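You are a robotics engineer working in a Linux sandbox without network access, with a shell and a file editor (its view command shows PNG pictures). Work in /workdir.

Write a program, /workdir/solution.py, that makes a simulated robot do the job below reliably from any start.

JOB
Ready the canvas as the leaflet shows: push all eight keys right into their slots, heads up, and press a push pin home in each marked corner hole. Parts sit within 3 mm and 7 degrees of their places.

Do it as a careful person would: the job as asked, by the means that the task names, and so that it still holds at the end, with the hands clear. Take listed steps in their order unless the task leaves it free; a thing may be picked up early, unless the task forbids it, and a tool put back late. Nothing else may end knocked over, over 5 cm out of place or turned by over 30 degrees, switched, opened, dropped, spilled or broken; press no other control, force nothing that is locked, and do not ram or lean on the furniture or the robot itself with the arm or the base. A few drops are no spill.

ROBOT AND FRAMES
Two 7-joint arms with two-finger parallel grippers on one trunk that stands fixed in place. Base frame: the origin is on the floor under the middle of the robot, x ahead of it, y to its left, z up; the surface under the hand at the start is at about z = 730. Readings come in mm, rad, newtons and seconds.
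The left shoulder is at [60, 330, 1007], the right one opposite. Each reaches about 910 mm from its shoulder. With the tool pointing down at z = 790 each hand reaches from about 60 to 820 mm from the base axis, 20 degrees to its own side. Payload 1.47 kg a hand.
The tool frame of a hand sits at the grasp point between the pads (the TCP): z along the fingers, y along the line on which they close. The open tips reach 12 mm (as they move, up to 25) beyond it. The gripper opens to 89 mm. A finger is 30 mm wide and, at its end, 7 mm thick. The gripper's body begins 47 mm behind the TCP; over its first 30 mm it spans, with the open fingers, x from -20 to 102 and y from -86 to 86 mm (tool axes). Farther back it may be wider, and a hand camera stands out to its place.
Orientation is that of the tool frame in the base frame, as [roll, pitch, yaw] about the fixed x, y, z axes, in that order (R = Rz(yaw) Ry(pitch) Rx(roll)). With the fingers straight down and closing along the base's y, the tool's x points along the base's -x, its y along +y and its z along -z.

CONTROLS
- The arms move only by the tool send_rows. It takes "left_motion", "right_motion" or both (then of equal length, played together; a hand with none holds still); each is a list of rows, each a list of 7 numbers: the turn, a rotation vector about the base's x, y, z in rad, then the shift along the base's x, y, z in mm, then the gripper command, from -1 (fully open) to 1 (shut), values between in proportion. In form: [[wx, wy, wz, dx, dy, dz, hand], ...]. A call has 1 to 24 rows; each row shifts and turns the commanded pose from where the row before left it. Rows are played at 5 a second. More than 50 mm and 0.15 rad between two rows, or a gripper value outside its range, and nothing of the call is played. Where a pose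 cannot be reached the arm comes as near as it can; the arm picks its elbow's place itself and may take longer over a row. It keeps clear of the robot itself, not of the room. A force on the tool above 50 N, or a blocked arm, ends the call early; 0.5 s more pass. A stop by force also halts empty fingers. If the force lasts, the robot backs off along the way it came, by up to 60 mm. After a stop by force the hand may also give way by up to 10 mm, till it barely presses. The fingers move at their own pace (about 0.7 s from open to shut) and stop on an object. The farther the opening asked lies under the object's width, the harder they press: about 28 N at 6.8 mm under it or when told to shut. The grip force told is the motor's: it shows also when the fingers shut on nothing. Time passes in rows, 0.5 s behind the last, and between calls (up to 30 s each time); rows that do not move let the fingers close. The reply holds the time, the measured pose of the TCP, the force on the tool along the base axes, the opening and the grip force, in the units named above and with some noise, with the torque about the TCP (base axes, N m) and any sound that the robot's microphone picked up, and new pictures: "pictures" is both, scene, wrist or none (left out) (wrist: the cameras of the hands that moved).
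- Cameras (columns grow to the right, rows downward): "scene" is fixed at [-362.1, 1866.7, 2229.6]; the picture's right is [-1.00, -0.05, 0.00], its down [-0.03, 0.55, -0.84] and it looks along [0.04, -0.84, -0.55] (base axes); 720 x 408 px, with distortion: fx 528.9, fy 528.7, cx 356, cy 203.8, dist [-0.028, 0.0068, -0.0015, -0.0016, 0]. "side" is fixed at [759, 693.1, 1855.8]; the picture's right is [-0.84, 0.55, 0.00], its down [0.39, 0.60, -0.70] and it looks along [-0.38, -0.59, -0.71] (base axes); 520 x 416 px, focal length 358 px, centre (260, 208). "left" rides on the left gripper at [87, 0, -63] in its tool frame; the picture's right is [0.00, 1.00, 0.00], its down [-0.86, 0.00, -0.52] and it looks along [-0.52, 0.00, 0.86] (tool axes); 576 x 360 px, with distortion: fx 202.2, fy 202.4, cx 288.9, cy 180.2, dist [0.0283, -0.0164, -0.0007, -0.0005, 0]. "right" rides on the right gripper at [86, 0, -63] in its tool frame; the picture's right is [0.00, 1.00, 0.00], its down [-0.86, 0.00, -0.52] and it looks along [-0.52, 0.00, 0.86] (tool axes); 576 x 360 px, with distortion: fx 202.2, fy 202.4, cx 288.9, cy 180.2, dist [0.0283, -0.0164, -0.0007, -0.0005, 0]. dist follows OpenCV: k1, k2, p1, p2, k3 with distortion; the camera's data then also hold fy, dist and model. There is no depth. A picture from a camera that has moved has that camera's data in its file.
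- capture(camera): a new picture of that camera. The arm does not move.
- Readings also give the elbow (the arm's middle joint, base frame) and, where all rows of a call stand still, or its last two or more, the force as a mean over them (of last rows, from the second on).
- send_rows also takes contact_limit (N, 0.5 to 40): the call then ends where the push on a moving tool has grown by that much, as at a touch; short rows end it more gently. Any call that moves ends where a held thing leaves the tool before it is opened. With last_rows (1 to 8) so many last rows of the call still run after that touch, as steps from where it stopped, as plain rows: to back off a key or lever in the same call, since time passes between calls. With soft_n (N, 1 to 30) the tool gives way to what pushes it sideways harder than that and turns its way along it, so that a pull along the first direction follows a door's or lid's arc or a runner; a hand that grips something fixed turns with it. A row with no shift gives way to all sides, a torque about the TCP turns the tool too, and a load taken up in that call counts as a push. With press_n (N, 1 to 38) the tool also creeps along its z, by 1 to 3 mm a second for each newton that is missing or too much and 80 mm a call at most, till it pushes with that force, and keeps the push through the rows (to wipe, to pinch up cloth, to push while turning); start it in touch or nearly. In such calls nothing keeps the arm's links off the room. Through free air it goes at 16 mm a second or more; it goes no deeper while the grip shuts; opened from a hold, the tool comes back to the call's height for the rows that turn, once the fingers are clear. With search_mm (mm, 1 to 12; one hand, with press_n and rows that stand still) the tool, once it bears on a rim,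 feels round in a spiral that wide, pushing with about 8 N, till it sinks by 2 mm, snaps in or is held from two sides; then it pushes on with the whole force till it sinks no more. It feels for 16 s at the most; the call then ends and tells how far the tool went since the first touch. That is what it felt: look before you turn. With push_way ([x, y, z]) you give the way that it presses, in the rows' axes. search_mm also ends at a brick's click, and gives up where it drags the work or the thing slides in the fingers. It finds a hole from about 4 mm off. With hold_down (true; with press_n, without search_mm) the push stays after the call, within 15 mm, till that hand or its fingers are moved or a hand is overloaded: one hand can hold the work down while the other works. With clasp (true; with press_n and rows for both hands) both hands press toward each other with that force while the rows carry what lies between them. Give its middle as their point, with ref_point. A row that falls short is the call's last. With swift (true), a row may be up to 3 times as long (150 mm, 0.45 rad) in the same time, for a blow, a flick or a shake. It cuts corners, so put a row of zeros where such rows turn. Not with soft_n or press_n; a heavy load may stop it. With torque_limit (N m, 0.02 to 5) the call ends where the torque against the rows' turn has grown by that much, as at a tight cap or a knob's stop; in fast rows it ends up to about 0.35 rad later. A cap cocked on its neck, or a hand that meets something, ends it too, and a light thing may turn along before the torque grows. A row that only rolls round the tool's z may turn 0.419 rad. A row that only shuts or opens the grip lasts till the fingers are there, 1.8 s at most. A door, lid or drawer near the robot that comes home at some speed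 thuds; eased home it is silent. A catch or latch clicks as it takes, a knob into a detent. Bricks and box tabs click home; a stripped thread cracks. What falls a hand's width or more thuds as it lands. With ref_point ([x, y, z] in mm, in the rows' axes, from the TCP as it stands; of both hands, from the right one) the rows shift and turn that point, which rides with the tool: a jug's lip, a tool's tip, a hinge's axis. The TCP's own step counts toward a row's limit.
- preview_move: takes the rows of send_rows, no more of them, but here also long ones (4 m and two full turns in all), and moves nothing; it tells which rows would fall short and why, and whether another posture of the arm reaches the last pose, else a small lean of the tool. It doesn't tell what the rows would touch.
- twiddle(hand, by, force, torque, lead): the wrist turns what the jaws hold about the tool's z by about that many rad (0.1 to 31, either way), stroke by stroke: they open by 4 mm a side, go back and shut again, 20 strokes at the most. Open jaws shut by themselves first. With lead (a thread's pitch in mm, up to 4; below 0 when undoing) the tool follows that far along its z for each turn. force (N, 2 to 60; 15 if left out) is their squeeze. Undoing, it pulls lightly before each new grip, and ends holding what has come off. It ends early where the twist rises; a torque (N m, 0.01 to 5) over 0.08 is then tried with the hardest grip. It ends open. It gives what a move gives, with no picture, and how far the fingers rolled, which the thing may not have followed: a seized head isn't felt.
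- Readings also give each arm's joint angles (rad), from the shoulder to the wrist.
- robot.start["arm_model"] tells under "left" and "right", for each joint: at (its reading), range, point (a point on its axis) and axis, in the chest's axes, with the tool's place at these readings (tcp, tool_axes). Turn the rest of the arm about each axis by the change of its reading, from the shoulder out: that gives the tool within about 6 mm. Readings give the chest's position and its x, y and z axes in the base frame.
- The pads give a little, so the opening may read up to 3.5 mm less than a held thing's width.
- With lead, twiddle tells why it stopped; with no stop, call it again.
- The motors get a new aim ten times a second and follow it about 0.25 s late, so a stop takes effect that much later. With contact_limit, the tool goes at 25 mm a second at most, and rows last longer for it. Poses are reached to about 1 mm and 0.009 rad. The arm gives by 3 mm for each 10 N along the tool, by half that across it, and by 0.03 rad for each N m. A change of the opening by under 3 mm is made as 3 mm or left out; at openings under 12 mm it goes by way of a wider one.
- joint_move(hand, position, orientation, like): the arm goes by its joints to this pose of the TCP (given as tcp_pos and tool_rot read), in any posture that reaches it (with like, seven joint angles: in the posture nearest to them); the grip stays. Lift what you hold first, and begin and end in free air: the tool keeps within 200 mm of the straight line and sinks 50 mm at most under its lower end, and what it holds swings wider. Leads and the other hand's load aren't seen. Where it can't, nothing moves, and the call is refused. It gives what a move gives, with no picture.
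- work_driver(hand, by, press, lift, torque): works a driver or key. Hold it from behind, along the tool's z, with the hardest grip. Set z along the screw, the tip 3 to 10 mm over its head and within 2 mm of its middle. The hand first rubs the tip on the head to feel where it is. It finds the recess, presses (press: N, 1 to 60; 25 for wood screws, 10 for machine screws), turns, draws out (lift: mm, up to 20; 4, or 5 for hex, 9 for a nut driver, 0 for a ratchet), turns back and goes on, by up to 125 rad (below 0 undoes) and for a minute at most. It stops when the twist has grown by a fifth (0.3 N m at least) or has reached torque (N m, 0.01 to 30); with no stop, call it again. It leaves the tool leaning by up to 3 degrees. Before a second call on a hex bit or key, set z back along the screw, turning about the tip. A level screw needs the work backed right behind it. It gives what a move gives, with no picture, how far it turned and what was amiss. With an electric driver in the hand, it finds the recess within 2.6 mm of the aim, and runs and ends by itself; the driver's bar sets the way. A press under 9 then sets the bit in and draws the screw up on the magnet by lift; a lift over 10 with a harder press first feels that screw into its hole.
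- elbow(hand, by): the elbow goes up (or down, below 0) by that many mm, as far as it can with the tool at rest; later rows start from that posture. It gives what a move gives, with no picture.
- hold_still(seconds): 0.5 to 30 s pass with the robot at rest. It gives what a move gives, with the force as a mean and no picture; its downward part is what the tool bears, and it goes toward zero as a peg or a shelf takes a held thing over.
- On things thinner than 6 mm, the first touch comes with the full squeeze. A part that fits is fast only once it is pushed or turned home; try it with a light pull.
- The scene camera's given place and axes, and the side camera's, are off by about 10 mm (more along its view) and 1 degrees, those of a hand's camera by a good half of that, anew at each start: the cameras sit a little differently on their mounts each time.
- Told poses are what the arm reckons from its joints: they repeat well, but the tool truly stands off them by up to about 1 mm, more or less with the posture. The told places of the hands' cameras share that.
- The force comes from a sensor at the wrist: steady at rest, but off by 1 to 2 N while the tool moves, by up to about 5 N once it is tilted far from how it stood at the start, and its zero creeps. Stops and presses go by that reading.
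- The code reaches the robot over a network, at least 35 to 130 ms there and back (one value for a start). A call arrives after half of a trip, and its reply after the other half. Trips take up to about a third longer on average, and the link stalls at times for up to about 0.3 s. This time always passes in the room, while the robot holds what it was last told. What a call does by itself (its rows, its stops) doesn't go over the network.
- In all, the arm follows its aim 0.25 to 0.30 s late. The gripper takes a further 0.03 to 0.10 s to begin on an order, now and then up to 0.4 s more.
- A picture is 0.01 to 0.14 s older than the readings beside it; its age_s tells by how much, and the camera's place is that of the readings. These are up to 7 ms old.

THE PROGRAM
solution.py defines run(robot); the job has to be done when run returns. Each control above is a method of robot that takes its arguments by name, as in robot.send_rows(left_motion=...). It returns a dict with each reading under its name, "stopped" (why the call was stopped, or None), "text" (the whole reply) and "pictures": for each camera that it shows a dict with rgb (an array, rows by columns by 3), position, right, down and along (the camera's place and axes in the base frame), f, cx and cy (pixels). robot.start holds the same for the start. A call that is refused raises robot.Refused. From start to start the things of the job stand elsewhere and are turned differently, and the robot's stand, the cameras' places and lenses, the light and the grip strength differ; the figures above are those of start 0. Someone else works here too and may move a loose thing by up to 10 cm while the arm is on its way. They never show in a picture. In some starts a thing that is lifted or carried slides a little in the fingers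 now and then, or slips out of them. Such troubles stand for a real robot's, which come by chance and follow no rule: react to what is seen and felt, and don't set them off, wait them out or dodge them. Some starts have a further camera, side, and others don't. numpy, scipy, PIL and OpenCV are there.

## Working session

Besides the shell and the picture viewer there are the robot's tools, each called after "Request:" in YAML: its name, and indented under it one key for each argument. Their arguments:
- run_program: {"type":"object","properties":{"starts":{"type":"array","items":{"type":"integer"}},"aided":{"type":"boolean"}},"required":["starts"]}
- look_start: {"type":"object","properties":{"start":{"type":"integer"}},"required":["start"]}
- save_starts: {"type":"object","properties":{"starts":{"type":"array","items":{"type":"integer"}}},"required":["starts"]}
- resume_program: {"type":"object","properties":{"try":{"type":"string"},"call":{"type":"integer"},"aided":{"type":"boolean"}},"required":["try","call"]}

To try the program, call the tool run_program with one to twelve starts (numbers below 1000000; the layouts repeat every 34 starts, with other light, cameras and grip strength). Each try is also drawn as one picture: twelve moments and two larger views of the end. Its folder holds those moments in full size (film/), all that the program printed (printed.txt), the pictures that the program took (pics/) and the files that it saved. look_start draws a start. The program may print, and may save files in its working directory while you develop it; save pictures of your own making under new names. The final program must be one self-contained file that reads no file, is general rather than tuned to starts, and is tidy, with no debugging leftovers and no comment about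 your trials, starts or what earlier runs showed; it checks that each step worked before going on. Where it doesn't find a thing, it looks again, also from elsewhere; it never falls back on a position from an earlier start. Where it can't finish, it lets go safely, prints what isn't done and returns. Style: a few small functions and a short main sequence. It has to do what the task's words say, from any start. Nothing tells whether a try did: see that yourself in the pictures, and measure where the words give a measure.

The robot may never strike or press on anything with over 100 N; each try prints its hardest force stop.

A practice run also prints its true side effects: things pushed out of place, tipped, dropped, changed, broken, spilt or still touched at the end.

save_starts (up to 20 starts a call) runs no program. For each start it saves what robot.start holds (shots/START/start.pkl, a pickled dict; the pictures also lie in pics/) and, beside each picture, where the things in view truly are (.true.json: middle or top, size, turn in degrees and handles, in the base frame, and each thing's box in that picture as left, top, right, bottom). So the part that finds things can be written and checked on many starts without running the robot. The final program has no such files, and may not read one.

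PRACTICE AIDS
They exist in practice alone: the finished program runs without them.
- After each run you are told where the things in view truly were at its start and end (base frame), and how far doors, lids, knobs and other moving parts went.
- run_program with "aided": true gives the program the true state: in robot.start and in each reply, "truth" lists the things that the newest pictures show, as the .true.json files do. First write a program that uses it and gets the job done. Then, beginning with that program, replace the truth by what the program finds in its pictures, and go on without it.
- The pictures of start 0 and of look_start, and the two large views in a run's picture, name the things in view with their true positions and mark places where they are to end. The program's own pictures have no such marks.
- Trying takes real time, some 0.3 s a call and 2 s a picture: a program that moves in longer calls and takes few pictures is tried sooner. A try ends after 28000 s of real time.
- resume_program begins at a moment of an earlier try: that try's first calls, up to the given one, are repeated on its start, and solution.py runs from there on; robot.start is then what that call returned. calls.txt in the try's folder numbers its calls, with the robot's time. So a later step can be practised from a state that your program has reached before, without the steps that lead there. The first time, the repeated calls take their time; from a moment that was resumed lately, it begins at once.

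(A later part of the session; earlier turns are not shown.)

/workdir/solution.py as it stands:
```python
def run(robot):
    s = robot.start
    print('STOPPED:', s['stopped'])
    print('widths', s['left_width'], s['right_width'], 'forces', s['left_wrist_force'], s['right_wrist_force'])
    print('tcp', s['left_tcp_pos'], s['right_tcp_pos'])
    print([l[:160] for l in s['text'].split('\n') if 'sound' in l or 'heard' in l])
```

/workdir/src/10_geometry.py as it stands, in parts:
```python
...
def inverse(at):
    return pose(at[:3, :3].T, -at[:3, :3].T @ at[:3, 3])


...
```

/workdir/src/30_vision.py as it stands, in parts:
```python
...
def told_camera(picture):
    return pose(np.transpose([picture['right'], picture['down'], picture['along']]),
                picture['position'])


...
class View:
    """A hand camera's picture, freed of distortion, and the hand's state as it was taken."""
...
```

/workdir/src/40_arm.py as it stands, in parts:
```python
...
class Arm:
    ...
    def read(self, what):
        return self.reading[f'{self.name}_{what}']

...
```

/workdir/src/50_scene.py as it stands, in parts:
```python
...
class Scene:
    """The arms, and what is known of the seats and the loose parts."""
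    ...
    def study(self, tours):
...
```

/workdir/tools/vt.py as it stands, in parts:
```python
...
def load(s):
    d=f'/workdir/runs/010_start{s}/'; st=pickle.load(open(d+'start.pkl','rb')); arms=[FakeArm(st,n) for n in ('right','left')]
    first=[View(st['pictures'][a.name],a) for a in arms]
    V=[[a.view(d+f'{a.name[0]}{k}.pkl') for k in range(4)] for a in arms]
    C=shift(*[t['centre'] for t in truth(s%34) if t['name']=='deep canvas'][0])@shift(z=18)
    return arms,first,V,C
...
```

Request:
resume_program:
  try: "019_start121"
  call: 75

```text
start 121: the program ran to its end; ended at 105 s after 0 calls; force stops 0; side effects: none; picture: runs/020_start121/film.png
truly, at the start (base frame, mm): canvas key middle [401.0, 233.0, 748.0], turned -94.0 degrees; canvas key middle [401.0, -193.0, 748.0], turned 93.0 degrees; canvas key middle [454.0, 233.0, 748.0], turned -85.0 degrees; canvas key middle [454.0, -193.0, 748.0], turned 88.0 degrees; canvas key middle [511.0, 233.0, 748.0], turned -94.0 degrees; canvas key middle [511.0, -193.0, 748.0], turned 93.0 degrees; canvas key middle [564.0, 233.0, 748.0], turned -85.0 degrees; canvas key middle [564.0, -193.0, 748.0], turned 88.0 degrees; push pin middle [356.0, 224.0, 751.0], turned -176.0 degrees; push pin middle [375.0, 50.0, 764.0], turned -90.0 degrees; push pin middle [375.0, -10.0, 764.0], turned -90.0 degrees; push pin middle [333.0, -50.0, 748.0], turned 171.0 degrees; deep canvas middle [530.0, 20.0, 759.0], turned -90.0 degrees; canvas parts board middle [500.0, 20.0, 743.0], turned -90.0 degrees
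truly, at the end (base frame, mm): canvas key middle [589.0, 103.0, 763.0], turned 0.0 degrees; canvas key middle [401.0, -193.0, 748.0], turned 93.0 degrees; canvas key middle [460.0, 193.0, 748.0], turned -110.0 degrees; canvas key middle [454.0, -193.0, 748.0], turned 88.0 degrees; canvas key middle [511.0, 233.0, 748.0], turned -94.0 degrees; canvas key middle [511.0, -193.0, 748.0], turned 93.0 degrees; canvas key middle [564.0, 233.0, 748.0], turned -85.0 degrees; canvas key middle [564.0, -193.0, 748.0], turned 88.0 degrees; push pin middle [356.0, 224.0, 751.0], turned -176.0 degrees; push pin middle [375.0, 50.0, 764.0], turned -90.0 degrees; push pin middle [375.0, -10.0, 764.0], turned -90.0 degrees; push pin middle [333.0, -50.0, 748.0], turned 170.0 degrees; deep canvas middle [531.0, 20.0, 759.0], turned -90.0 degrees; canvas parts board middle [500.0, 20.0, 743.0], turned -90.0 degrees; canvas leaflet middle [836.0, 119.0, 863.0], turned -80.0 degrees; purple poured coaster middle [565.0, -705.0, 734.0], turned -86.0 degrees
STOPPED: stopped in row 8 (left hand): the held thing left the tool; the commanded pose is now the measured one
widths 0.0 88.8 forces [-0.3, 0.3, -0.4] [0.4, -0.5, -0.2]
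tcp [487.5, 194.7, 851.8] [400.0, -519.6, 1019.9]
[]
```

Request:
resume_program:
  try: "019_start125"
  call: 118

```text
start 125: the program ran to its end; ended at 169 s after 0 calls; force stops 0; side effects: none; picture: runs/021_start125/film.png
truly, at the start (base frame, mm): canvas key middle [367.0, 236.0, 748.0], turned -96.0 degrees; canvas key middle [401.0, -193.0, 748.0], turned 93.0 degrees; canvas key middle [454.0, 233.0, 748.0], turned -85.0 degrees; canvas key middle [454.0, -193.0, 748.0], turned 88.0 degrees; canvas key middle [511.0, 233.0, 748.0], turned -94.0 degrees; canvas key middle [511.0, -193.0, 748.0], turned 93.0 degrees; canvas key middle [564.0, 233.0, 748.0], turned -85.0 degrees; canvas key middle [564.0, -193.0, 748.0], turned 88.0 degrees; push pin middle [333.0, 152.0, 748.0], turned 162.0 degrees; push pin middle [375.0, 50.0, 764.0], turned -90.0 degrees; push pin middle [375.0, -10.0, 764.0], turned -90.0 degrees; push pin middle [345.0, -119.0, 751.0], turned 22.0 degrees; deep canvas middle [530.0, 20.0, 759.0], turned -90.0 degrees; canvas parts board middle [500.0, 20.0, 743.0], turned -90.0 degrees; canvas leaflet middle [843.0, -73.0, 863.0], turned -93.0 degrees
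truly, at the end (base frame, mm): canvas key middle [471.0, 104.0, 763.0], turned -179.0 degrees; canvas key middle [589.0, -64.0, 763.0], turned 0.0 degrees; canvas key middle [588.0, 105.0, 763.0], turned 0.0 degrees; canvas key middle [454.0, -176.0, 748.0], turned 91.0 degrees; canvas key middle [511.0, 233.0, 748.0], turned -94.0 degrees; canvas key middle [511.0, -193.0, 748.0], turned 93.0 degrees; canvas key middle [564.0, 233.0, 748.0], turned -85.0 degrees; canvas key middle [564.0, -193.0, 748.0], turned 88.0 degrees; push pin middle [333.0, 152.0, 748.0], turned 162.0 degrees; push pin middle [375.0, 50.0, 764.0], turned -90.0 degrees; push pin middle [375.0, -10.0, 764.0], turned -90.0 degrees; push pin middle [345.0, -119.0, 751.0], turned 22.0 degrees; deep canvas middle [530.0, 20.0, 759.0], turned -90.0 degrees; canvas parts board middle [500.0, 20.0, 743.0], turned -90.0 degrees; canvas leaflet middle [843.0, -73.0, 863.0], turned -93.0 degrees
STOPPED: stopped in row 5 (right hand): the held thing left the tool; the commanded pose is now the measured one
widths 21.9 0.0 forces [-0.2, 0.2, 0.2] [0.1, 0.5, 0.1]
tcp [399.6, 519.5, 1019.7] [477.6, -182.2, 851.1]
[]
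```

Request:
resume_program:
  try: "019_start133"
  call: 122

```text
start 133: the program ran to its end; ended at 187 s after 0 calls; force stops 0; side effects: none; picture: runs/022_start133/film.png
truly, at the start (base frame, mm): canvas key middle [551.0, 133.0, 748.0], turned -94.0 degrees; canvas key middle [551.0, -293.0, 748.0], turned 93.0 degrees; canvas key middle [604.0, 133.0, 748.0], turned -85.0 degrees; canvas key middle [604.0, -293.0, 748.0], turned 88.0 degrees; canvas key middle [661.0, 133.0, 748.0], turned -94.0 degrees; canvas key middle [661.0, -293.0, 748.0], turned 93.0 degrees; canvas key middle [714.0, 133.0, 748.0], turned -85.0 degrees; canvas key middle [714.0, -293.0, 748.0], turned 88.0 degrees; push pin middle [503.0, 90.0, 752.0], turned 164.0 degrees; push pin middle [525.0, -50.0, 764.0], turned -90.0 degrees; push pin middle [525.0, -110.0, 764.0], turned -90.0 degrees; push pin middle [474.0, -167.0, 743.0], turned 123.0 degrees; canvas parts board middle [650.0, -80.0, 743.0], turned -90.0 degrees; deep canvas middle [680.0, -80.0, 759.0], turned -90.0 degrees
truly, at the end (base frame, mm): canvas key middle [621.0, 3.0, 763.0], turned -180.0 degrees; canvas key middle [739.0, -165.0, 763.0], turned 0.0 degrees; canvas key middle [738.0, 4.0, 763.0], turned 0.0 degrees; canvas key middle [609.0, -262.0, 748.0], turned 105.0 degrees; canvas key middle [661.0, 133.0, 748.0], turned -94.0 degrees; canvas key middle [661.0, -293.0, 748.0], turned 93.0 degrees; canvas key middle [714.0, 133.0, 748.0], turned -85.0 degrees; canvas key middle [714.0, -293.0, 748.0], turned 88.0 degrees; push pin middle [503.0, 92.0, 752.0], turned 104.0 degrees; push pin middle [525.0, -50.0, 764.0], turned -90.0 degrees; push pin middle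 [525.0, -110.0, 764.0], turned -90.0 degrees; push pin middle [474.0, -167.0, 743.0], turned 122.0 degrees; deep canvas middle [680.0, -81.0, 759.0], turned -90.0 degrees; canvas parts board middle [650.0, -80.0, 743.0], turned -90.0 degrees; canvas leaflet middle [991.0, -9.0, 863.0], turned -96.0 degrees
STOPPED: stopped in row 6 (right hand): the held thing left the tool; the commanded pose is now the measured one
widths 22.1 0.0 forces [-0.1, 0.2, -0.3] [0.3, 0.4, 0.1]
tcp [399.7, 519.0, 1019.4] [632.3, -268.7, 850.7]
[]
```

Request:
resume_program:
  try: "019_start134"
  call: 120

```text
start 134: the program ran to its end; ended at 187 s after 0 calls; force stops 0; side effects: none; picture: runs/023_start134/film.png
truly, at the start (base frame, mm): canvas key middle [401.0, 283.0, 748.0], turned -94.0 degrees; canvas key middle [368.0, -147.0, 748.0], turned 44.0 degrees; canvas key middle [454.0, 283.0, 748.0], turned -85.0 degrees; canvas key middle [455.0, -143.0, 748.0], turned 88.0 degrees; canvas key middle [511.0, 283.0, 748.0], turned -94.0 degrees; canvas key middle [511.0, -143.0, 748.0], turned 93.0 degrees; canvas key middle [564.0, 283.0, 748.0], turned -85.0 degrees; canvas key middle [565.0, -143.0, 748.0], turned 88.0 degrees; push pin middle [375.0, 155.0, 764.0], turned -90.0 degrees; push pin middle [375.0, 100.0, 764.0], turned -90.0 degrees; push pin middle [375.0, 40.0, 764.0], turned -90.0 degrees; push pin middle [343.0, -55.0, 751.0], turned 144.0 degrees; deep canvas middle [530.0, 70.0, 759.0], turned -90.0 degrees; canvas parts board middle [500.0, 70.0, 743.0], turned -90.0 degrees; canvas leaflet middle [818.0, 19.0, 863.0], turned -90.0 degrees
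truly, at the end (base frame, mm): canvas key middle [588.0, 154.0, 763.0], turned 0.0 degrees; canvas key middle [385.0, -115.0, 748.0], turned 67.0 degrees; canvas key middle [471.0, 153.0, 763.0], turned -180.0 degrees; canvas key middle [589.0, -14.0, 763.0], turned 1.0 degrees; canvas key middle [511.0, 283.0, 748.0], turned -94.0 degrees; canvas key middle [511.0, -143.0, 748.0], turned 93.0 degrees; canvas key middle [564.0, 283.0, 748.0], turned -85.0 degrees; canvas key middle [565.0, -143.0, 748.0], turned 88.0 degrees; push pin middle [375.0, 155.0, 764.0], turned -90.0 degrees; push pin middle [375.0, 100.0, 764.0], turned -90.0 degrees; push pin middle [375.0, 40.0, 764.0], turned -90.0 degrees; push pin middle [343.0, -55.0, 751.0], turned 144.0 degrees; canvas parts board middle [500.0, 70.0, 743.0], turned -90.0 degrees; deep canvas middle [530.0, 70.0, 759.0], turned -90.0 degrees; canvas leaflet middle [818.0, 19.0, 863.0], turned -90.0 degrees
STOPPED: stopped in row 7 (right hand): the held thing left the tool; the commanded pose is now the measured one
widths 22.0 0.0 forces [-0.3, -0.2, -0.2] [0.0, -0.2, 0.0]
tcp [400.4, 519.4, 1020.4] [398.0, -128.4, 851.0]
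[]
```

```bash
cd /workdir && for s in 129 135 136 137; do echo "== $s"; python3 - $s <<'EOF'
import sys,re
L=[l.split() for l in open(f'/workdir/runs/019_start{sys.argv[1]}/calls.txt')]
code={'send_rows':'s','preview_move':'p','capture':'C','joint_move':'J'}
t=''.join(code.get(l[3],'?') for l in L)
for i in range(0,len(t),100): print(i+1,L[i][1],t[i:i+100])
print('surveys begin', [m.start()+1 for m in re.finditer(r'pps+CppsCppss?CppsC',t)])
EOF
done
```

```text
== 129
1 1.0 sspssppsCppsCppssCppsCpssppsCppsCppssCppsCpppsCpssssspsCpsssssspppsCpssssspsCpsssssspspppsCpsssssssp
101 150.9 psCppsCppssCppsCpssppsCppsCppssCppsCsJssJspppsCpssssspsCpsssssspppsCpssssspsCpsssssssppsCppsCppssCpp
201 305.8 sCpssppsCppsCppssCppsCpppsCpssssspsCpsssssspspppsCpssssspsCpsssssspspppsCpssssspsCpsssssspsppppsCpss
301 467.1 ssspssssssCsspssppsCppsCppssCppsCpssppsCppsCppssCppsCsspssppsCppsCppssCppsCpssppsCppsCppssCppsCsspss
401 630.5 ppsCppsCppssCppsCpssppsCppsCppssCppsCsJspppsCpssssspsCpsssssssspsppsCppsCppssCppsCpssppsCppsCppssCpp
501 774.5 sCpppsCpssssspsCpsssssssspppsCpsssssssssspppsCpssssspsCpsssssssspppsCpsssssssspppsCpssssspssCpssssss
601 913.8 sssssspspppsCpssssssssspspppssCpssssspssssssCpppsCpssssspsCpsssssssssJspppsCpssssssssssssppsCppsCpps
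701 1068.6 sCppsCpssppsCppsCppssCppsCsspss
surveys begin [6, 26, 100, 120, 186, 206, 317, 337, 359, 379, 401, 421, 466, 486, 690, 710]
== 135
1 0.9 sspsppsCppsCppssCppsCpssppsCppsCppssCppsCpppsCpssssspsCpsssssspppsCpssssssspsppsCppsCppssCppsCpsspps
101 132.0 CppsCppssCppsCsJspppsCpssssspsCpsssssspspppsCpssssspsCpsssssspppsCpssssspsCpssssssssppsCppsCppssCpps
201 275.6 CpssppsCppsCppssCppsCpppsCpssssspsCpsssssspspppsCpssssspsCpsssssspspppsCpssssspsCpsssssspppsCpsssssp
301 429.5 sCpsssssssspsppsCppsCppssCppsCpssppsCppsCppssCppsCpppsCpssssspsCpsssssssspppsCpssssssssspppsCpsssssp
401 555.8 sCpsssssssspppsCpssssssssspspppsCpssssspsssCpsssssssssssJspppsCpsssssssssspspppsCpssssspssssssCpppsC
501 700.4 pssssspsCpsssssssspsspppsCpsssssssssssppsCppsCppssCppsCpssppsCppsCppssCppsCsspss
surveys begin [5, 25, 78, 98, 185, 205, 314, 334, 539, 559]
== 136
1 1.0 sspsppsCppsCppssCppsCpssppsCppsCppssCppsCsJspppsCpssssspsCpsssssspppsCpssssspsCpsssssspspppsCpssssss
101 153.2 sppsCppsCppssCppsCpssppsCppsCppssCppsCpsspppsCpssssspsCpsssssssJspppsCpsssspsCpssssssssppsCppsCppssC
201 304.6 ppsCpssppsCppsCppssCppsCpsspppsCpssssspsCpsssssspppsCpssssspsCpssssssspspppsCpssssspsCpsssssspppsCps
301 471.1 sssspsCpsssssssspsppsCppsCppssCppsCpssppsCppsCppssCppsCpppsCpssssspsCpsssssssspppsCpssssssssssspppsC
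401 610.3 pssssspsCpsssssssspppsCpsssssssssspppsCpssssspssssssCpppsCpssssspsCpsssssssspsspppssJsCpssssssssssss
501 767.8 pppsCpssssspssssssCpppsCpssssspsCpsssssssspppssCpssssssssssssppsCppsCppssCppsCpssppsCppsCppssCppsCss
601 907.2 pss
surveys begin [5, 25, 102, 122, 188, 208, 319, 339, 562, 582]
== 137
1 1.0 sspssppsCppsCppssCppsCpssppsCppsCppssCppsCpppsCpssssssspsppsCppsCppssCppsCpssppsCppsCppssCppsCsJsppp
101 142.2 sCpssssspsCpsssssspppsCpssssspsCpsssssspppsCpssssspsCpsssssspppsCpsssspsCpsssssssspsppsCppsCppssCpps
201 297.1 CpssppsCppsCppssCppsCpppsCpssssspsCpsssssspppsCpssssspsCpsssssspppsCpssssspsCpsssssspspppsCpsssspssC
301 455.7 pssssssssppsCppsCppssCppsCpssppsCppsCppssCppsCpppsCpssssspsCpsssssssspppsCpssssssssspppsCpssssspsCps
401 589.2 ssssssspppsCpssssssssspppsCpssssspsCpsssssssspppsCpsssssssssspppsCpssssspssCpsssssssspppsCpsssssssss
501 725.1 sssspsppsCppsCppssCppsCpssppsCppsCppssCppsCsssJspss
surveys begin [6, 26, 58, 78, 185, 205, 310, 330, 507, 527]
```

Request:
resume_program:
  try: "019_start125"
  call: 589

```text
start 125: the program ran to its end; ended at 820 s after 0 calls; force stops 0; side effects: none; picture: runs/024_start125/film.png
truly, at the start (base frame, mm): canvas key middle [367.0, 236.0, 748.0], turned -96.0 degrees; canvas key middle [401.0, -193.0, 748.0], turned 93.0 degrees; canvas key middle [454.0, 233.0, 748.0], turned -85.0 degrees; canvas key middle [454.0, -193.0, 748.0], turned 88.0 degrees; canvas key middle [511.0, 233.0, 748.0], turned -94.0 degrees; canvas key middle [511.0, -193.0, 748.0], turned 93.0 degrees; canvas key middle [564.0, 233.0, 748.0], turned -85.0 degrees; canvas key middle [564.0, -193.0, 748.0], turned 88.0 degrees; push pin middle [333.0, 152.0, 748.0], turned 162.0 degrees; push pin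 middle [375.0, 50.0, 764.0], turned -90.0 degrees; push pin middle [375.0, -10.0, 764.0], turned -90.0 degrees; push pin middle [345.0, -119.0, 751.0], turned 22.0 degrees; deep canvas middle [530.0, 20.0, 759.0], turned -90.0 degrees; canvas parts board middle [500.0, 20.0, 743.0], turned -90.0 degrees; canvas leaflet middle [843.0, -73.0, 863.0], turned -93.0 degrees
truly, at the end (base frame, mm): canvas key middle [471.0, 104.0, 763.0], turned -180.0 degrees; canvas key middle [588.0, -65.0, 763.0], turned 0.0 degrees; canvas key middle [588.0, 104.0, 763.0], turned 0.0 degrees; canvas key middle [496.0, -69.0, 751.0], turned -178.0 degrees; canvas key middle [472.0, -65.0, 769.0], turned -90.0 degrees; canvas key middle [588.0, 103.0, 769.0], turned 89.0 degrees; canvas key middle [588.0, -64.0, 769.0], turned -89.0 degrees; canvas key middle [471.0, 103.0, 769.0], turned 90.0 degrees; push pin middle [499.0, -4.0, 755.0], turned -116.0 degrees; push pin middle [616.0, 131.0, 789.0], turned -61.0 degrees; push pin middle [443.0, 131.0, 789.0], turned -79.0 degrees; push pin middle [591.0, -127.0, 761.0], turned 41.0 degrees; deep canvas middle [530.0, 19.0, 759.0], turned -90.0 degrees; canvas parts board middle [500.0, 20.0, 743.0], turned -90.0 degrees; canvas leaflet middle [843.0, -73.0, 863.0], turned -93.0 degrees
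STOPPED: None
widths 31.6 88.8 forces [-0.4, 0.3, 0.4] [0.5, -0.1, -0.3]
tcp [400.4, 519.8, 1026.8] [420.9, -43.9, 886.4]
[]
```

Request:
resume_program:
  try: "019_start135"
  call: 555

```text
start 135: the program ran to its end; ended at 768 s after 0 calls; force stops 0; side effects: none; picture: runs/025_start135/film.png
truly, at the start (base frame, mm): canvas key middle [401.0, 283.0, 748.0], turned -94.0 degrees; canvas key middle [401.0, -143.0, 748.0], turned 93.0 degrees; canvas key middle [454.0, 283.0, 748.0], turned -85.0 degrees; canvas key middle [454.0, -143.0, 748.0], turned 88.0 degrees; canvas key middle [511.0, 283.0, 748.0], turned -94.0 degrees; canvas key middle [511.0, -143.0, 748.0], turned 93.0 degrees; canvas key middle [564.0, 283.0, 748.0], turned -85.0 degrees; canvas key middle [564.0, -143.0, 748.0], turned 88.0 degrees; push pin middle [349.0, 230.0, 751.0], turned -99.0 degrees; push pin middle [375.0, 100.0, 764.0], turned -90.0 degrees; push pin middle [343.0, 26.0, 751.0], turned -156.0 degrees; push pin middle [375.0, -15.0, 764.0], turned -90.0 degrees; deep canvas middle [530.0, 70.0, 759.0], turned -90.0 degrees; canvas parts board middle [500.0, 70.0, 743.0], turned -90.0 degrees
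truly, at the end (base frame, mm): canvas key middle [588.0, 153.0, 763.0], turned 0.0 degrees; canvas key middle [588.0, -15.0, 763.0], turned 0.0 degrees; canvas key middle [471.0, 153.0, 763.0], turned 180.0 degrees; canvas key middle [471.0, -14.0, 763.0], turned -180.0 degrees; canvas key middle [588.0, -15.0, 769.0], turned -90.0 degrees; canvas key middle [588.0, 153.0, 769.0], turned 90.0 degrees; canvas key middle [472.0, -15.0, 769.0], turned -90.0 degrees; canvas key middle [472.0, 153.0, 769.0], turned 90.0 degrees; push pin middle [443.0, -43.0, 785.0], turned -168.0 degrees; push pin middle [616.0, 181.0, 785.0], turned -74.0 degrees; push pin middle [616.0, -43.0, 785.0], turned 138.0 degrees; push pin middle [443.0, 181.0, 785.0], turned -66.0 degrees; deep canvas middle [530.0, 69.0, 759.0], turned -90.0 degrees; canvas parts board middle [500.0, 70.0, 743.0], turned -90.0 degrees; canvas leaflet middle [832.0, 155.0, 863.0], turned -103.0 degrees
STOPPED: None
widths 31.6 88.5 forces [-0.3, 0.0, -0.3] [-0.3, 0.1, -0.2]
tcp [400.2, 520.4, 1019.7] [420.5, 5.9, 899.0]
[]
```

Request:
resume_program:
  try: "019_start131"
  call: 402

```text
start 131: the program ran to its end; ended at 564 s after 0 calls; force stops 0; side effects: canvas board is still touched; picture: runs/026_start131/film.png
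truly, at the start (base frame, mm): canvas key middle [401.0, 283.0, 748.0], turned -94.0 degrees; canvas key middle [390.0, -158.0, 748.0], turned -58.0 degrees; canvas key middle [454.0, 283.0, 748.0], turned -85.0 degrees; canvas key middle [454.0, -143.0, 748.0], turned 88.0 degrees; canvas key middle [511.0, 283.0, 748.0], turned -94.0 degrees; canvas key middle [511.0, -143.0, 748.0], turned 93.0 degrees; canvas key middle [564.0, 283.0, 748.0], turned -85.0 degrees; canvas key middle [564.0, -143.0, 748.0], turned 88.0 degrees; push pin middle [372.0, 191.0, 751.0], turned -171.0 degrees; push pin middle [375.0, 100.0, 764.0], turned -90.0 degrees; push pin middle [351.0, 35.0, 755.0], turned 160.0 degrees; push pin middle [339.0, -61.0, 751.0], turned -133.0 degrees; deep canvas middle [530.0, 70.0, 759.0], turned -90.0 degrees; canvas parts board middle [500.0, 70.0, 743.0], turned -90.0 degrees
truly, at the end (base frame, mm): canvas key middle [589.0, 154.0, 763.0], turned 0.0 degrees; canvas key middle [472.0, -15.0, 763.0], turned 180.0 degrees; canvas key middle [472.0, 154.0, 763.0], turned 180.0 degrees; canvas key middle [589.0, -15.0, 763.0], turned 0.0 degrees; canvas key middle [590.0, -14.0, 769.0], turned -91.0 degrees; canvas key middle [471.0, 153.0, 769.0], turned 91.0 degrees; canvas key middle [473.0, -15.0, 769.0], turned -90.0 degrees; canvas key middle [589.0, 154.0, 769.0], turned 90.0 degrees; push pin middle [372.0, 192.0, 751.0], turned -171.0 degrees; push pin middle [616.0, 182.0, 785.0], turned -74.0 degrees; push pin middle [350.0, 36.0, 754.0], turned 141.0 degrees; push pin middle [340.0, -61.0, 751.0], turned -133.0 degrees; canvas parts board middle [500.0, 70.0, 743.0], turned -90.0 degrees; deep canvas middle [530.0, 70.0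, 759.0], turned -90.0 degrees; purple poured coaster middle [565.0, -655.0, 734.0], turned -86.0 degrees
STOPPED: stopped in row 18 (left hand): the force on the tool changed by as much as was asked; the commanded pose now lies on the row's line, as far along as the tool got
widths 31.9 88.9 forces [-1.6, -1.3, 0.7] [0.2, -0.1, 0.3]
tcp [318.4, 38.6, 763.4] [399.6, -519.7, 1020.2]
[]
```

Request:
resume_program:
  try: "019_start131"
  call: 499

```text
start 131: the program ran to its end; ended at 702 s after 0 calls; force stops 0; side effects: cv pin3 is still touched; picture: runs/027_start131/film.png
truly, at the start (base frame, mm): canvas key middle [401.0, 283.0, 748.0], turned -94.0 degrees; canvas key middle [390.0, -158.0, 748.0], turned -58.0 degrees; canvas key middle [454.0, 283.0, 748.0], turned -85.0 degrees; canvas key middle [454.0, -143.0, 748.0], turned 88.0 degrees; canvas key middle [511.0, 283.0, 748.0], turned -94.0 degrees; canvas key middle [511.0, -143.0, 748.0], turned 93.0 degrees; canvas key middle [564.0, 283.0, 748.0], turned -85.0 degrees; canvas key middle [564.0, -143.0, 748.0], turned 88.0 degrees; push pin middle [372.0, 191.0, 751.0], turned -171.0 degrees; push pin middle [375.0, 100.0, 764.0], turned -90.0 degrees; push pin middle [351.0, 35.0, 755.0], turned 160.0 degrees; push pin middle [339.0, -61.0, 751.0], turned -133.0 degrees; deep canvas middle [530.0, 70.0, 759.0], turned -90.0 degrees; canvas parts board middle [500.0, 70.0, 743.0], turned -90.0 degrees
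truly, at the end (base frame, mm): canvas key middle [588.0, 155.0, 763.0], turned 0.0 degrees; canvas key middle [472.0, -15.0, 763.0], turned 180.0 degrees; canvas key middle [471.0, 154.0, 763.0], turned 180.0 degrees; canvas key middle [589.0, -14.0, 763.0], turned 0.0 degrees; canvas key middle [589.0, -14.0, 769.0], turned -91.0 degrees; canvas key middle [471.0, 154.0, 769.0], turned 91.0 degrees; canvas key middle [472.0, -14.0, 769.0], turned -90.0 degrees; canvas key middle [589.0, 154.0, 769.0], turned 90.0 degrees; push pin middle [372.0, 192.0, 751.0], turned -171.0 degrees; push pin middle [616.0, 182.0, 785.0], turned -74.0 degrees; push pin middle [443.0, 182.0, 790.0], turned -139.0 degrees; push pin middle [522.0, -50.0, 841.0], turned -43.0 degrees; deep canvas middle [530.0, 70.0, 759.0], turned -90.0 degrees; canvas parts board middle [500.0, 70.0, 743.0], turned -90.0 degrees; canvas leaflet middle [853.0, 26.0, 863.0], turned -91.0 degrees
STOPPED: None
widths 0.0 17.5 forces [0.5, -0.8, -0.1] [0.6, -0.8, 0.2]
tcp [399.6, 520.3, 1023.7] [514.4, -71.4, 866.6]
[]
```

```bash
cd /workdir && cp final_019.py solution.py && md5sum solution.py && ls runs/019_start125/pics | head -24 | tr '\n' ' '; cat runs/019_start125/pics/639_right.json; ls tools
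```

```text
459a267701f4e01bbbbbc82479845c7e  solution.py
000_left.json 000_left.png 000_right.json 000_right.png 000_scene.json 000_scene.png 000_side.json 000_side.png 009_right.json 009_right.png 014_right.json 014_right.png 020_right.json 020_right.png 024_right.json 024_right.png 033_left.json 033_left.png 037_left.json 037_left.png 043_left.json 043_left.png 047_left.json 047_left.png {"position": [419.7, -131.1, 961.6], "right": [-1.0, -0.0032, -0.0083], "down": [-0.0071, 0.8556, 0.5175], "along": [0.0054, 0.5176, -0.8556], "f": 202.2, "cx": 288.9, "cy": 180.2, "fy": 202.4, "dist": [0.0283, -0.0164, -0.0007, -0.0005, 0], "model": "radial", "age_s": 0.031}base.py
build.sh
dbg.py
dev0.py
ed.py
exp1.py
exp2.py
exp3.py
final.py
fitfinger.py
fitpin.py
fitshape.py
geo.py
ins.py
joints.py
leaf.py
m1.py
m2.py
m3.py
m4.py
m_drop.py
m_pins.py
mc.py
off.py
pecks.py
sb.sh
show.py
t_cal.py
t_cal2.py
t_can.py
t_fing.py
t_gauge.py
t_grips.py
t_layer.py
t_mask.py
t_parts.py
t_pin.py
t_plan.py
t_study.py
truth.py
vt.py
z.py
```

Request:
save_starts:
  starts: [125,129,131]

```text
shots/125: start.pkl, pics/000_scene.true.json, pics/000_right.true.json, pics/000_left.true.json, pics/000_side.true.json
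shots/129: start.pkl, pics/000_scene.true.json, pics/000_right.true.json, pics/000_left.true.json, pics/000_side.true.json
shots/131: start.pkl, pics/000_scene.true.json, pics/000_right.true.json, pics/000_left.true.json, pics/000_side.true.json
```

```bash
cd /workdir && cat > tools/replay_surveys.py <<'EOF'
# replay_surveys.py run start : redo each survey of a final-build try offline, from its saved pictures
import sys,re,glob,json,pickle,cv2,numpy as np
np.set_printoptions(suppress=True,precision=1,linewidth=200)
run,start=sys.argv[1],sys.argv[2]; which=[int(a) for a in sys.argv[3:]]
d=f'/workdir/runs/{run}_start{start}'
g={'__name__':'x'}; exec(open(f'{d}/solution.py').read(),g); globals().update({k:v for k,v in g.items() if not k.startswith('__')})
class R: pass
robot=R(); robot.start=pickle.load(open(f'/workdir/shots/{start}/start.pkl','rb'))
scene=Scene(robot)
fs=[f for f in sorted(glob.glob(f'{d}/pics/*.png')) if '000_' not in f]
info=[json.load(open(f[:-3]+'json')) for f in fs]
high=[abs(i['position'][2]-961)<8 and abs(i['along'][2]+0.856)<0.02 for i in info]
tours=[]; k=0
while k<len(fs)-7:
    if all(high[k:k+8]) and all('right' in f for f in fs[k:k+4]) and all('left' in f for f in fs[k+4:k+8]): tours.append(k); k+=8
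    else: k+=1
def view(k,arm):
    p=dict(info[k],rgb=cv2.imread(fs[k])[...,::-1].copy())
    arm.told=told_camera(p)@inverse(arm.told_mount)
    return View(p,arm)
for n,k in enumerate(tours):
    if which and n and n not in which and n-len(tours) not in which: continue
    for s in scene.seats: s.gap=None
    scene.study([[view(k+4*a+j,arm) for j in range(4)] for a,arm in enumerate(scene.arms)])
    print(n,fs[k][-13:],'gaps',[s.gap if s.gap is None else float(s.gap) for s in scene.seats])
    if n:
        for p in scene.parts: print('     ',p.kind.name,p.at[:3,3],'x',p.at[:3,0],'z',p.at[:3,2])
EOF
(python3 tools/replay_surveys.py 019 125 -1 > /tmp/a125.txt; python3 tools/replay_surveys.py 019 131 -4 -3 -2 -1 > /tmp/a131.txt) & python3 tools/replay_surveys.py 019 129 > /tmp/a129.txt; wait; for s in 125 131 129; do echo == $s; cat /tmp/a$s.txt; done
```

```text
== 125
0 009_right.png gaps [None, None, None, None, None, None, None, None, None, None, None, None]
4 626_right.png gaps [1.25, -1.25, 0.75, -0.75, -0.5, -0.5, 0.5, 0.5, 0.0, 0.5, -0.25, 0.0]
== 131
0 011_right.png gaps [None, None, None, None, None, None, None, None, None, None, None, None]
3 361_right.png gaps [0.5, -0.75, 0.5, -1.0, -1.25, -0.75, 0.0, -1.25, None, None, None, None]
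      pin [-155.9   31.   -21.3] x [ 1.  0. -0.] z [ 0. -0.  1.]
      pin [-195.4 -122.6  -25.9] x [ 0.8  0.4 -0.5] z [ 0.4 -0.9 -0.1]
      pin [-155.4  115.8  -25.2] x [0.5 0.3 0.8] z [-0.5  0.9 -0.1]
      pin [-173.7  -34.6  -21.8] x [-0.1  0.5  0.9] z [-1.   0.1 -0.2]
4 453_right.png gaps [0.5, -1.0, 0.25, -0.5, -0.75, -0.25, 0.25, -0.5, -0.5, None, None, None]
      pin [-195.6 -122.6  -24.2] x [0.9 0.4 0.1] z [ 0.4 -0.9 -0.1]
      pin [-154.9  115.9  -24.7] x [0.6 0.4 0.7] z [-0.5  0.9 -0.1]
      pin [-173.7  -34.1  -19.9] x [-0.2  0.4  0.9] z [-1.   0.1 -0.3]
5 557_right.png gaps [0.5, -0.75, 1.25, -1.25, -1.25, -0.5, -0.25, -0.75, 0.0, -0.25, None, None]
      pin [-189.5 -121.4   -8.4] x [ 1.  0. -0.] z [-0. -0. -1.]
      pin [-154.5  114.8  -24.6] x [0.4 0.3 0.9] z [-0.5  0.9 -0.1]
6 704_right.png gaps [0.25, -0.75, 1.0, -1.0, -0.5, -0.5, -0.25, -0.25, -0.25, 0.5, 0.25, 0.0]
== 129
0 011_right.png gaps [None, None, None, None, None, None, None, None, None, None, None, None]
1 122_right.png gaps [0.5, -1.25, None, None, None, None, None, None, None, None, None, None]
      pin [-154.9  -29.8  -20.5] x [ 1.  0. -0.] z [ 0. -0.  1.]
      pin [-154.7   30.   -20.4] x [ 1.  -0.1 -0. ] z [0. 0. 1.]
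      pin [-215.2  146.5  -36.1] x [ 1.  -0.   0.2] z [ 0.1  1.  -0. ]
      pin [-160.8  -58.2  -24.3] x [ 0.1 -0.5  0.8] z [-0.9 -0.3 -0.1]
      key [ -17.6 -242.   -36.5] x [-0.1  1.  -0. ] z [-0.  0.  1.]
      key [ -76.6 -241.8  -36.2] x [ 0.  1. -0.] z [0. 0. 1.]
      key [  33.7 -242.3  -36.3] x [ 0.  1. -0.] z [-0.  0.  1.]
      key [-209.9  239.2  -38.8] x [ 0.1 -1.  -0. ] z [-1.  -0.1 -0. ]
      key [-106.3 -293.8  -36.4] x [-0.  1. -0.] z [0. 0. 1.]
      key [ 32.7 241.8 -35.8] x [ 0.1 -1.  -0. ] z [-0. -0.  1.]
2 219_right.png gaps [0.5, -1.0, 1.5, -1.75, None, None, None, None, None, None, None, None]
      pin [-154.8  -30.   -20.3] x [ 1. -0. -0.] z [ 0. -0.  1.]
      pin [-154.8   29.8  -20.6] x [ 1.   0.1 -0. ] z [0. 0. 1.]
      pin [-215.5  146.1  -35.6] x [ 1.  -0.   0.2] z [ 0.   1.  -0.1]
      pin [-160.5  -58.3  -24.8] x [ 0.2 -0.7  0.7] z [-0.9 -0.3 -0.1]
      key [ -16.6 -241.6  -36.7] x [-0.1  1.  -0. ] z [-0.  0.  1.]
      key [-105.1 -293.4  -36.8] x [-0.  1.  0.] z [ 0. -0.  1.]
      key [-210.8  238.9  -39. ] x [ 0.1 -1.  -0. ] z [-1.  -0.1 -0. ]
      key [ 32.  242.5 -36. ] x [ 0.1 -1.  -0. ] z [-0. -0.  1.]
3 360_right.png gaps [0.5, -1.0, 0.75, -1.5, -0.25, 0.0, -0.75, None, None, None, None, None]
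      pin [-156.1  -29.5  -20.2] x [ 1.  -0.1 -0. ] z [ 0. -0.  1.]
      pin [-156.    30.4  -20.4] x [ 1.   0.1 -0. ] z [ 0. -0.  1.]
      pin [-216.7  146.7  -36. ] x [ 1.  -0.   0.3] z [ 0.  1. -0.]
      pin [-162.   -58.1  -24.8] x [ 0.2 -0.7  0.6] z [-0.9 -0.3 -0. ]
4 404_right.png gaps [0.5, -1.0, 0.5, -2.0, -0.5, 0.0, 0.0, None, None, None, None, None]
      pin [-156.1  -29.3  -20.3] x [ 1.  -0.1 -0. ] z [ 0. -0.  1.]
      pin [-156.1   30.5  -20.4] x [ 1.  0. -0.] z [0. 0. 1.]
      pin [-217.1  146.8  -36.1] x [ 0.9 -0.1 -0.3] z [ 0.1  1.  -0.1]
      pin [-161.9  -57.9  -24.3] x [ 0.2 -0.7  0.6] z [-0.9 -0.3 -0.1]
5 448_right.png gaps [0.25, -0.5, 0.0, -0.75, -0.75, 0.0, 0.0, None, None, None, None, None]
      pin [-156.   -29.4  -20.2] x [ 1. -0. -0.] z [ 0. -0.  1.]
      pin [-156.1   30.4  -20.6] x [ 1.  0. -0.] z [0. 0. 1.]
      pin [-216.9  146.5  -35.8] x [ 1.  -0.1  0. ] z [ 0.1  1.  -0. ]
      pin [-162.   -57.8  -24.8] x [ 0.1 -0.5  0.8] z [-0.9 -0.3 -0.1]
      key [-90.  237.2 -35.6] x [1. 0. 0.] z [-0.  0.  1.]
6 516_right.png gaps [0.75, -1.0, 1.25, -1.75, -0.25, 0.25, -0.25, -0.25, None, None, None, None]
      pin [-156.2  -29.5  -20.2] x [ 1.  -0.1 -0. ] z [ 0. -0.  1.]
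      pin [-156.1   30.4  -20.4] x [ 1.   0.2 -0. ] z [0. 0. 1.]
      pin [-216.7  146.8  -35.7] x [ 0.9 -0.1 -0.3] z [ 0.1  1.  -0. ]
      pin [-162.2  -58.   -24.7] x [ 0.1 -0.5  0.9] z [-0.9 -0.3 -0. ]
7 747_right.png gaps [0.75, -1.0, 1.5, -1.75, -0.5, 0.25, 0.0, 0.0, 0.0, 0.5, -0.5, 0.0]
```

```bash
cd /workdir && ls runs/019_start129/pics/*.png | sed 's/.*\///' | awk -F_ '$1>=320 && $1<=490' | tr '\n' ' '; python3 - <<'EOF'
import cv2,glob,numpy as np
fs=sorted(glob.glob('/workdir/runs/019_start129/pics/*.png'))
fs=[f for f in fs if 325<=int(f.split('/')[-1][:3])<=490 and 'left' in f]
print([f[-12:] for f in fs])
ims=[cv2.putText(cv2.imread(f),f[-12:-4],(5,20),0,0.6,(0,255,255),1) for f in fs]
while len(ims)%3: ims.append(0*ims[0])
cv2.imwrite('/workdir/view/k129.png',np.vstack([np.hstack(ims[i:i+3]) for i in range(0,min(len(ims),9),3)]))
EOF
```

```text
335_left.png 350_left.png 360_right.png 364_right.png 369_right.png 373_right.png 381_left.png 385_left.png 390_left.png 394_left.png 404_right.png 408_right.png 413_right.png 417_right.png 425_left.png 429_left.png 434_left.png 438_left.png 448_right.png 452_right.png 457_right.png 461_right.png 469_left.png 473_left.png 478_left.png 482_left.png 490_left.png ['335_left.png', '350_left.png', '381_left.png', '385_left.png', '390_left.png', '394_left.png', '425_left.png', '429_left.png', '434_left.png', '438_left.png', '469_left.png', '473_left.png', '478_left.png', '482_left.png', '490_left.png']
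```

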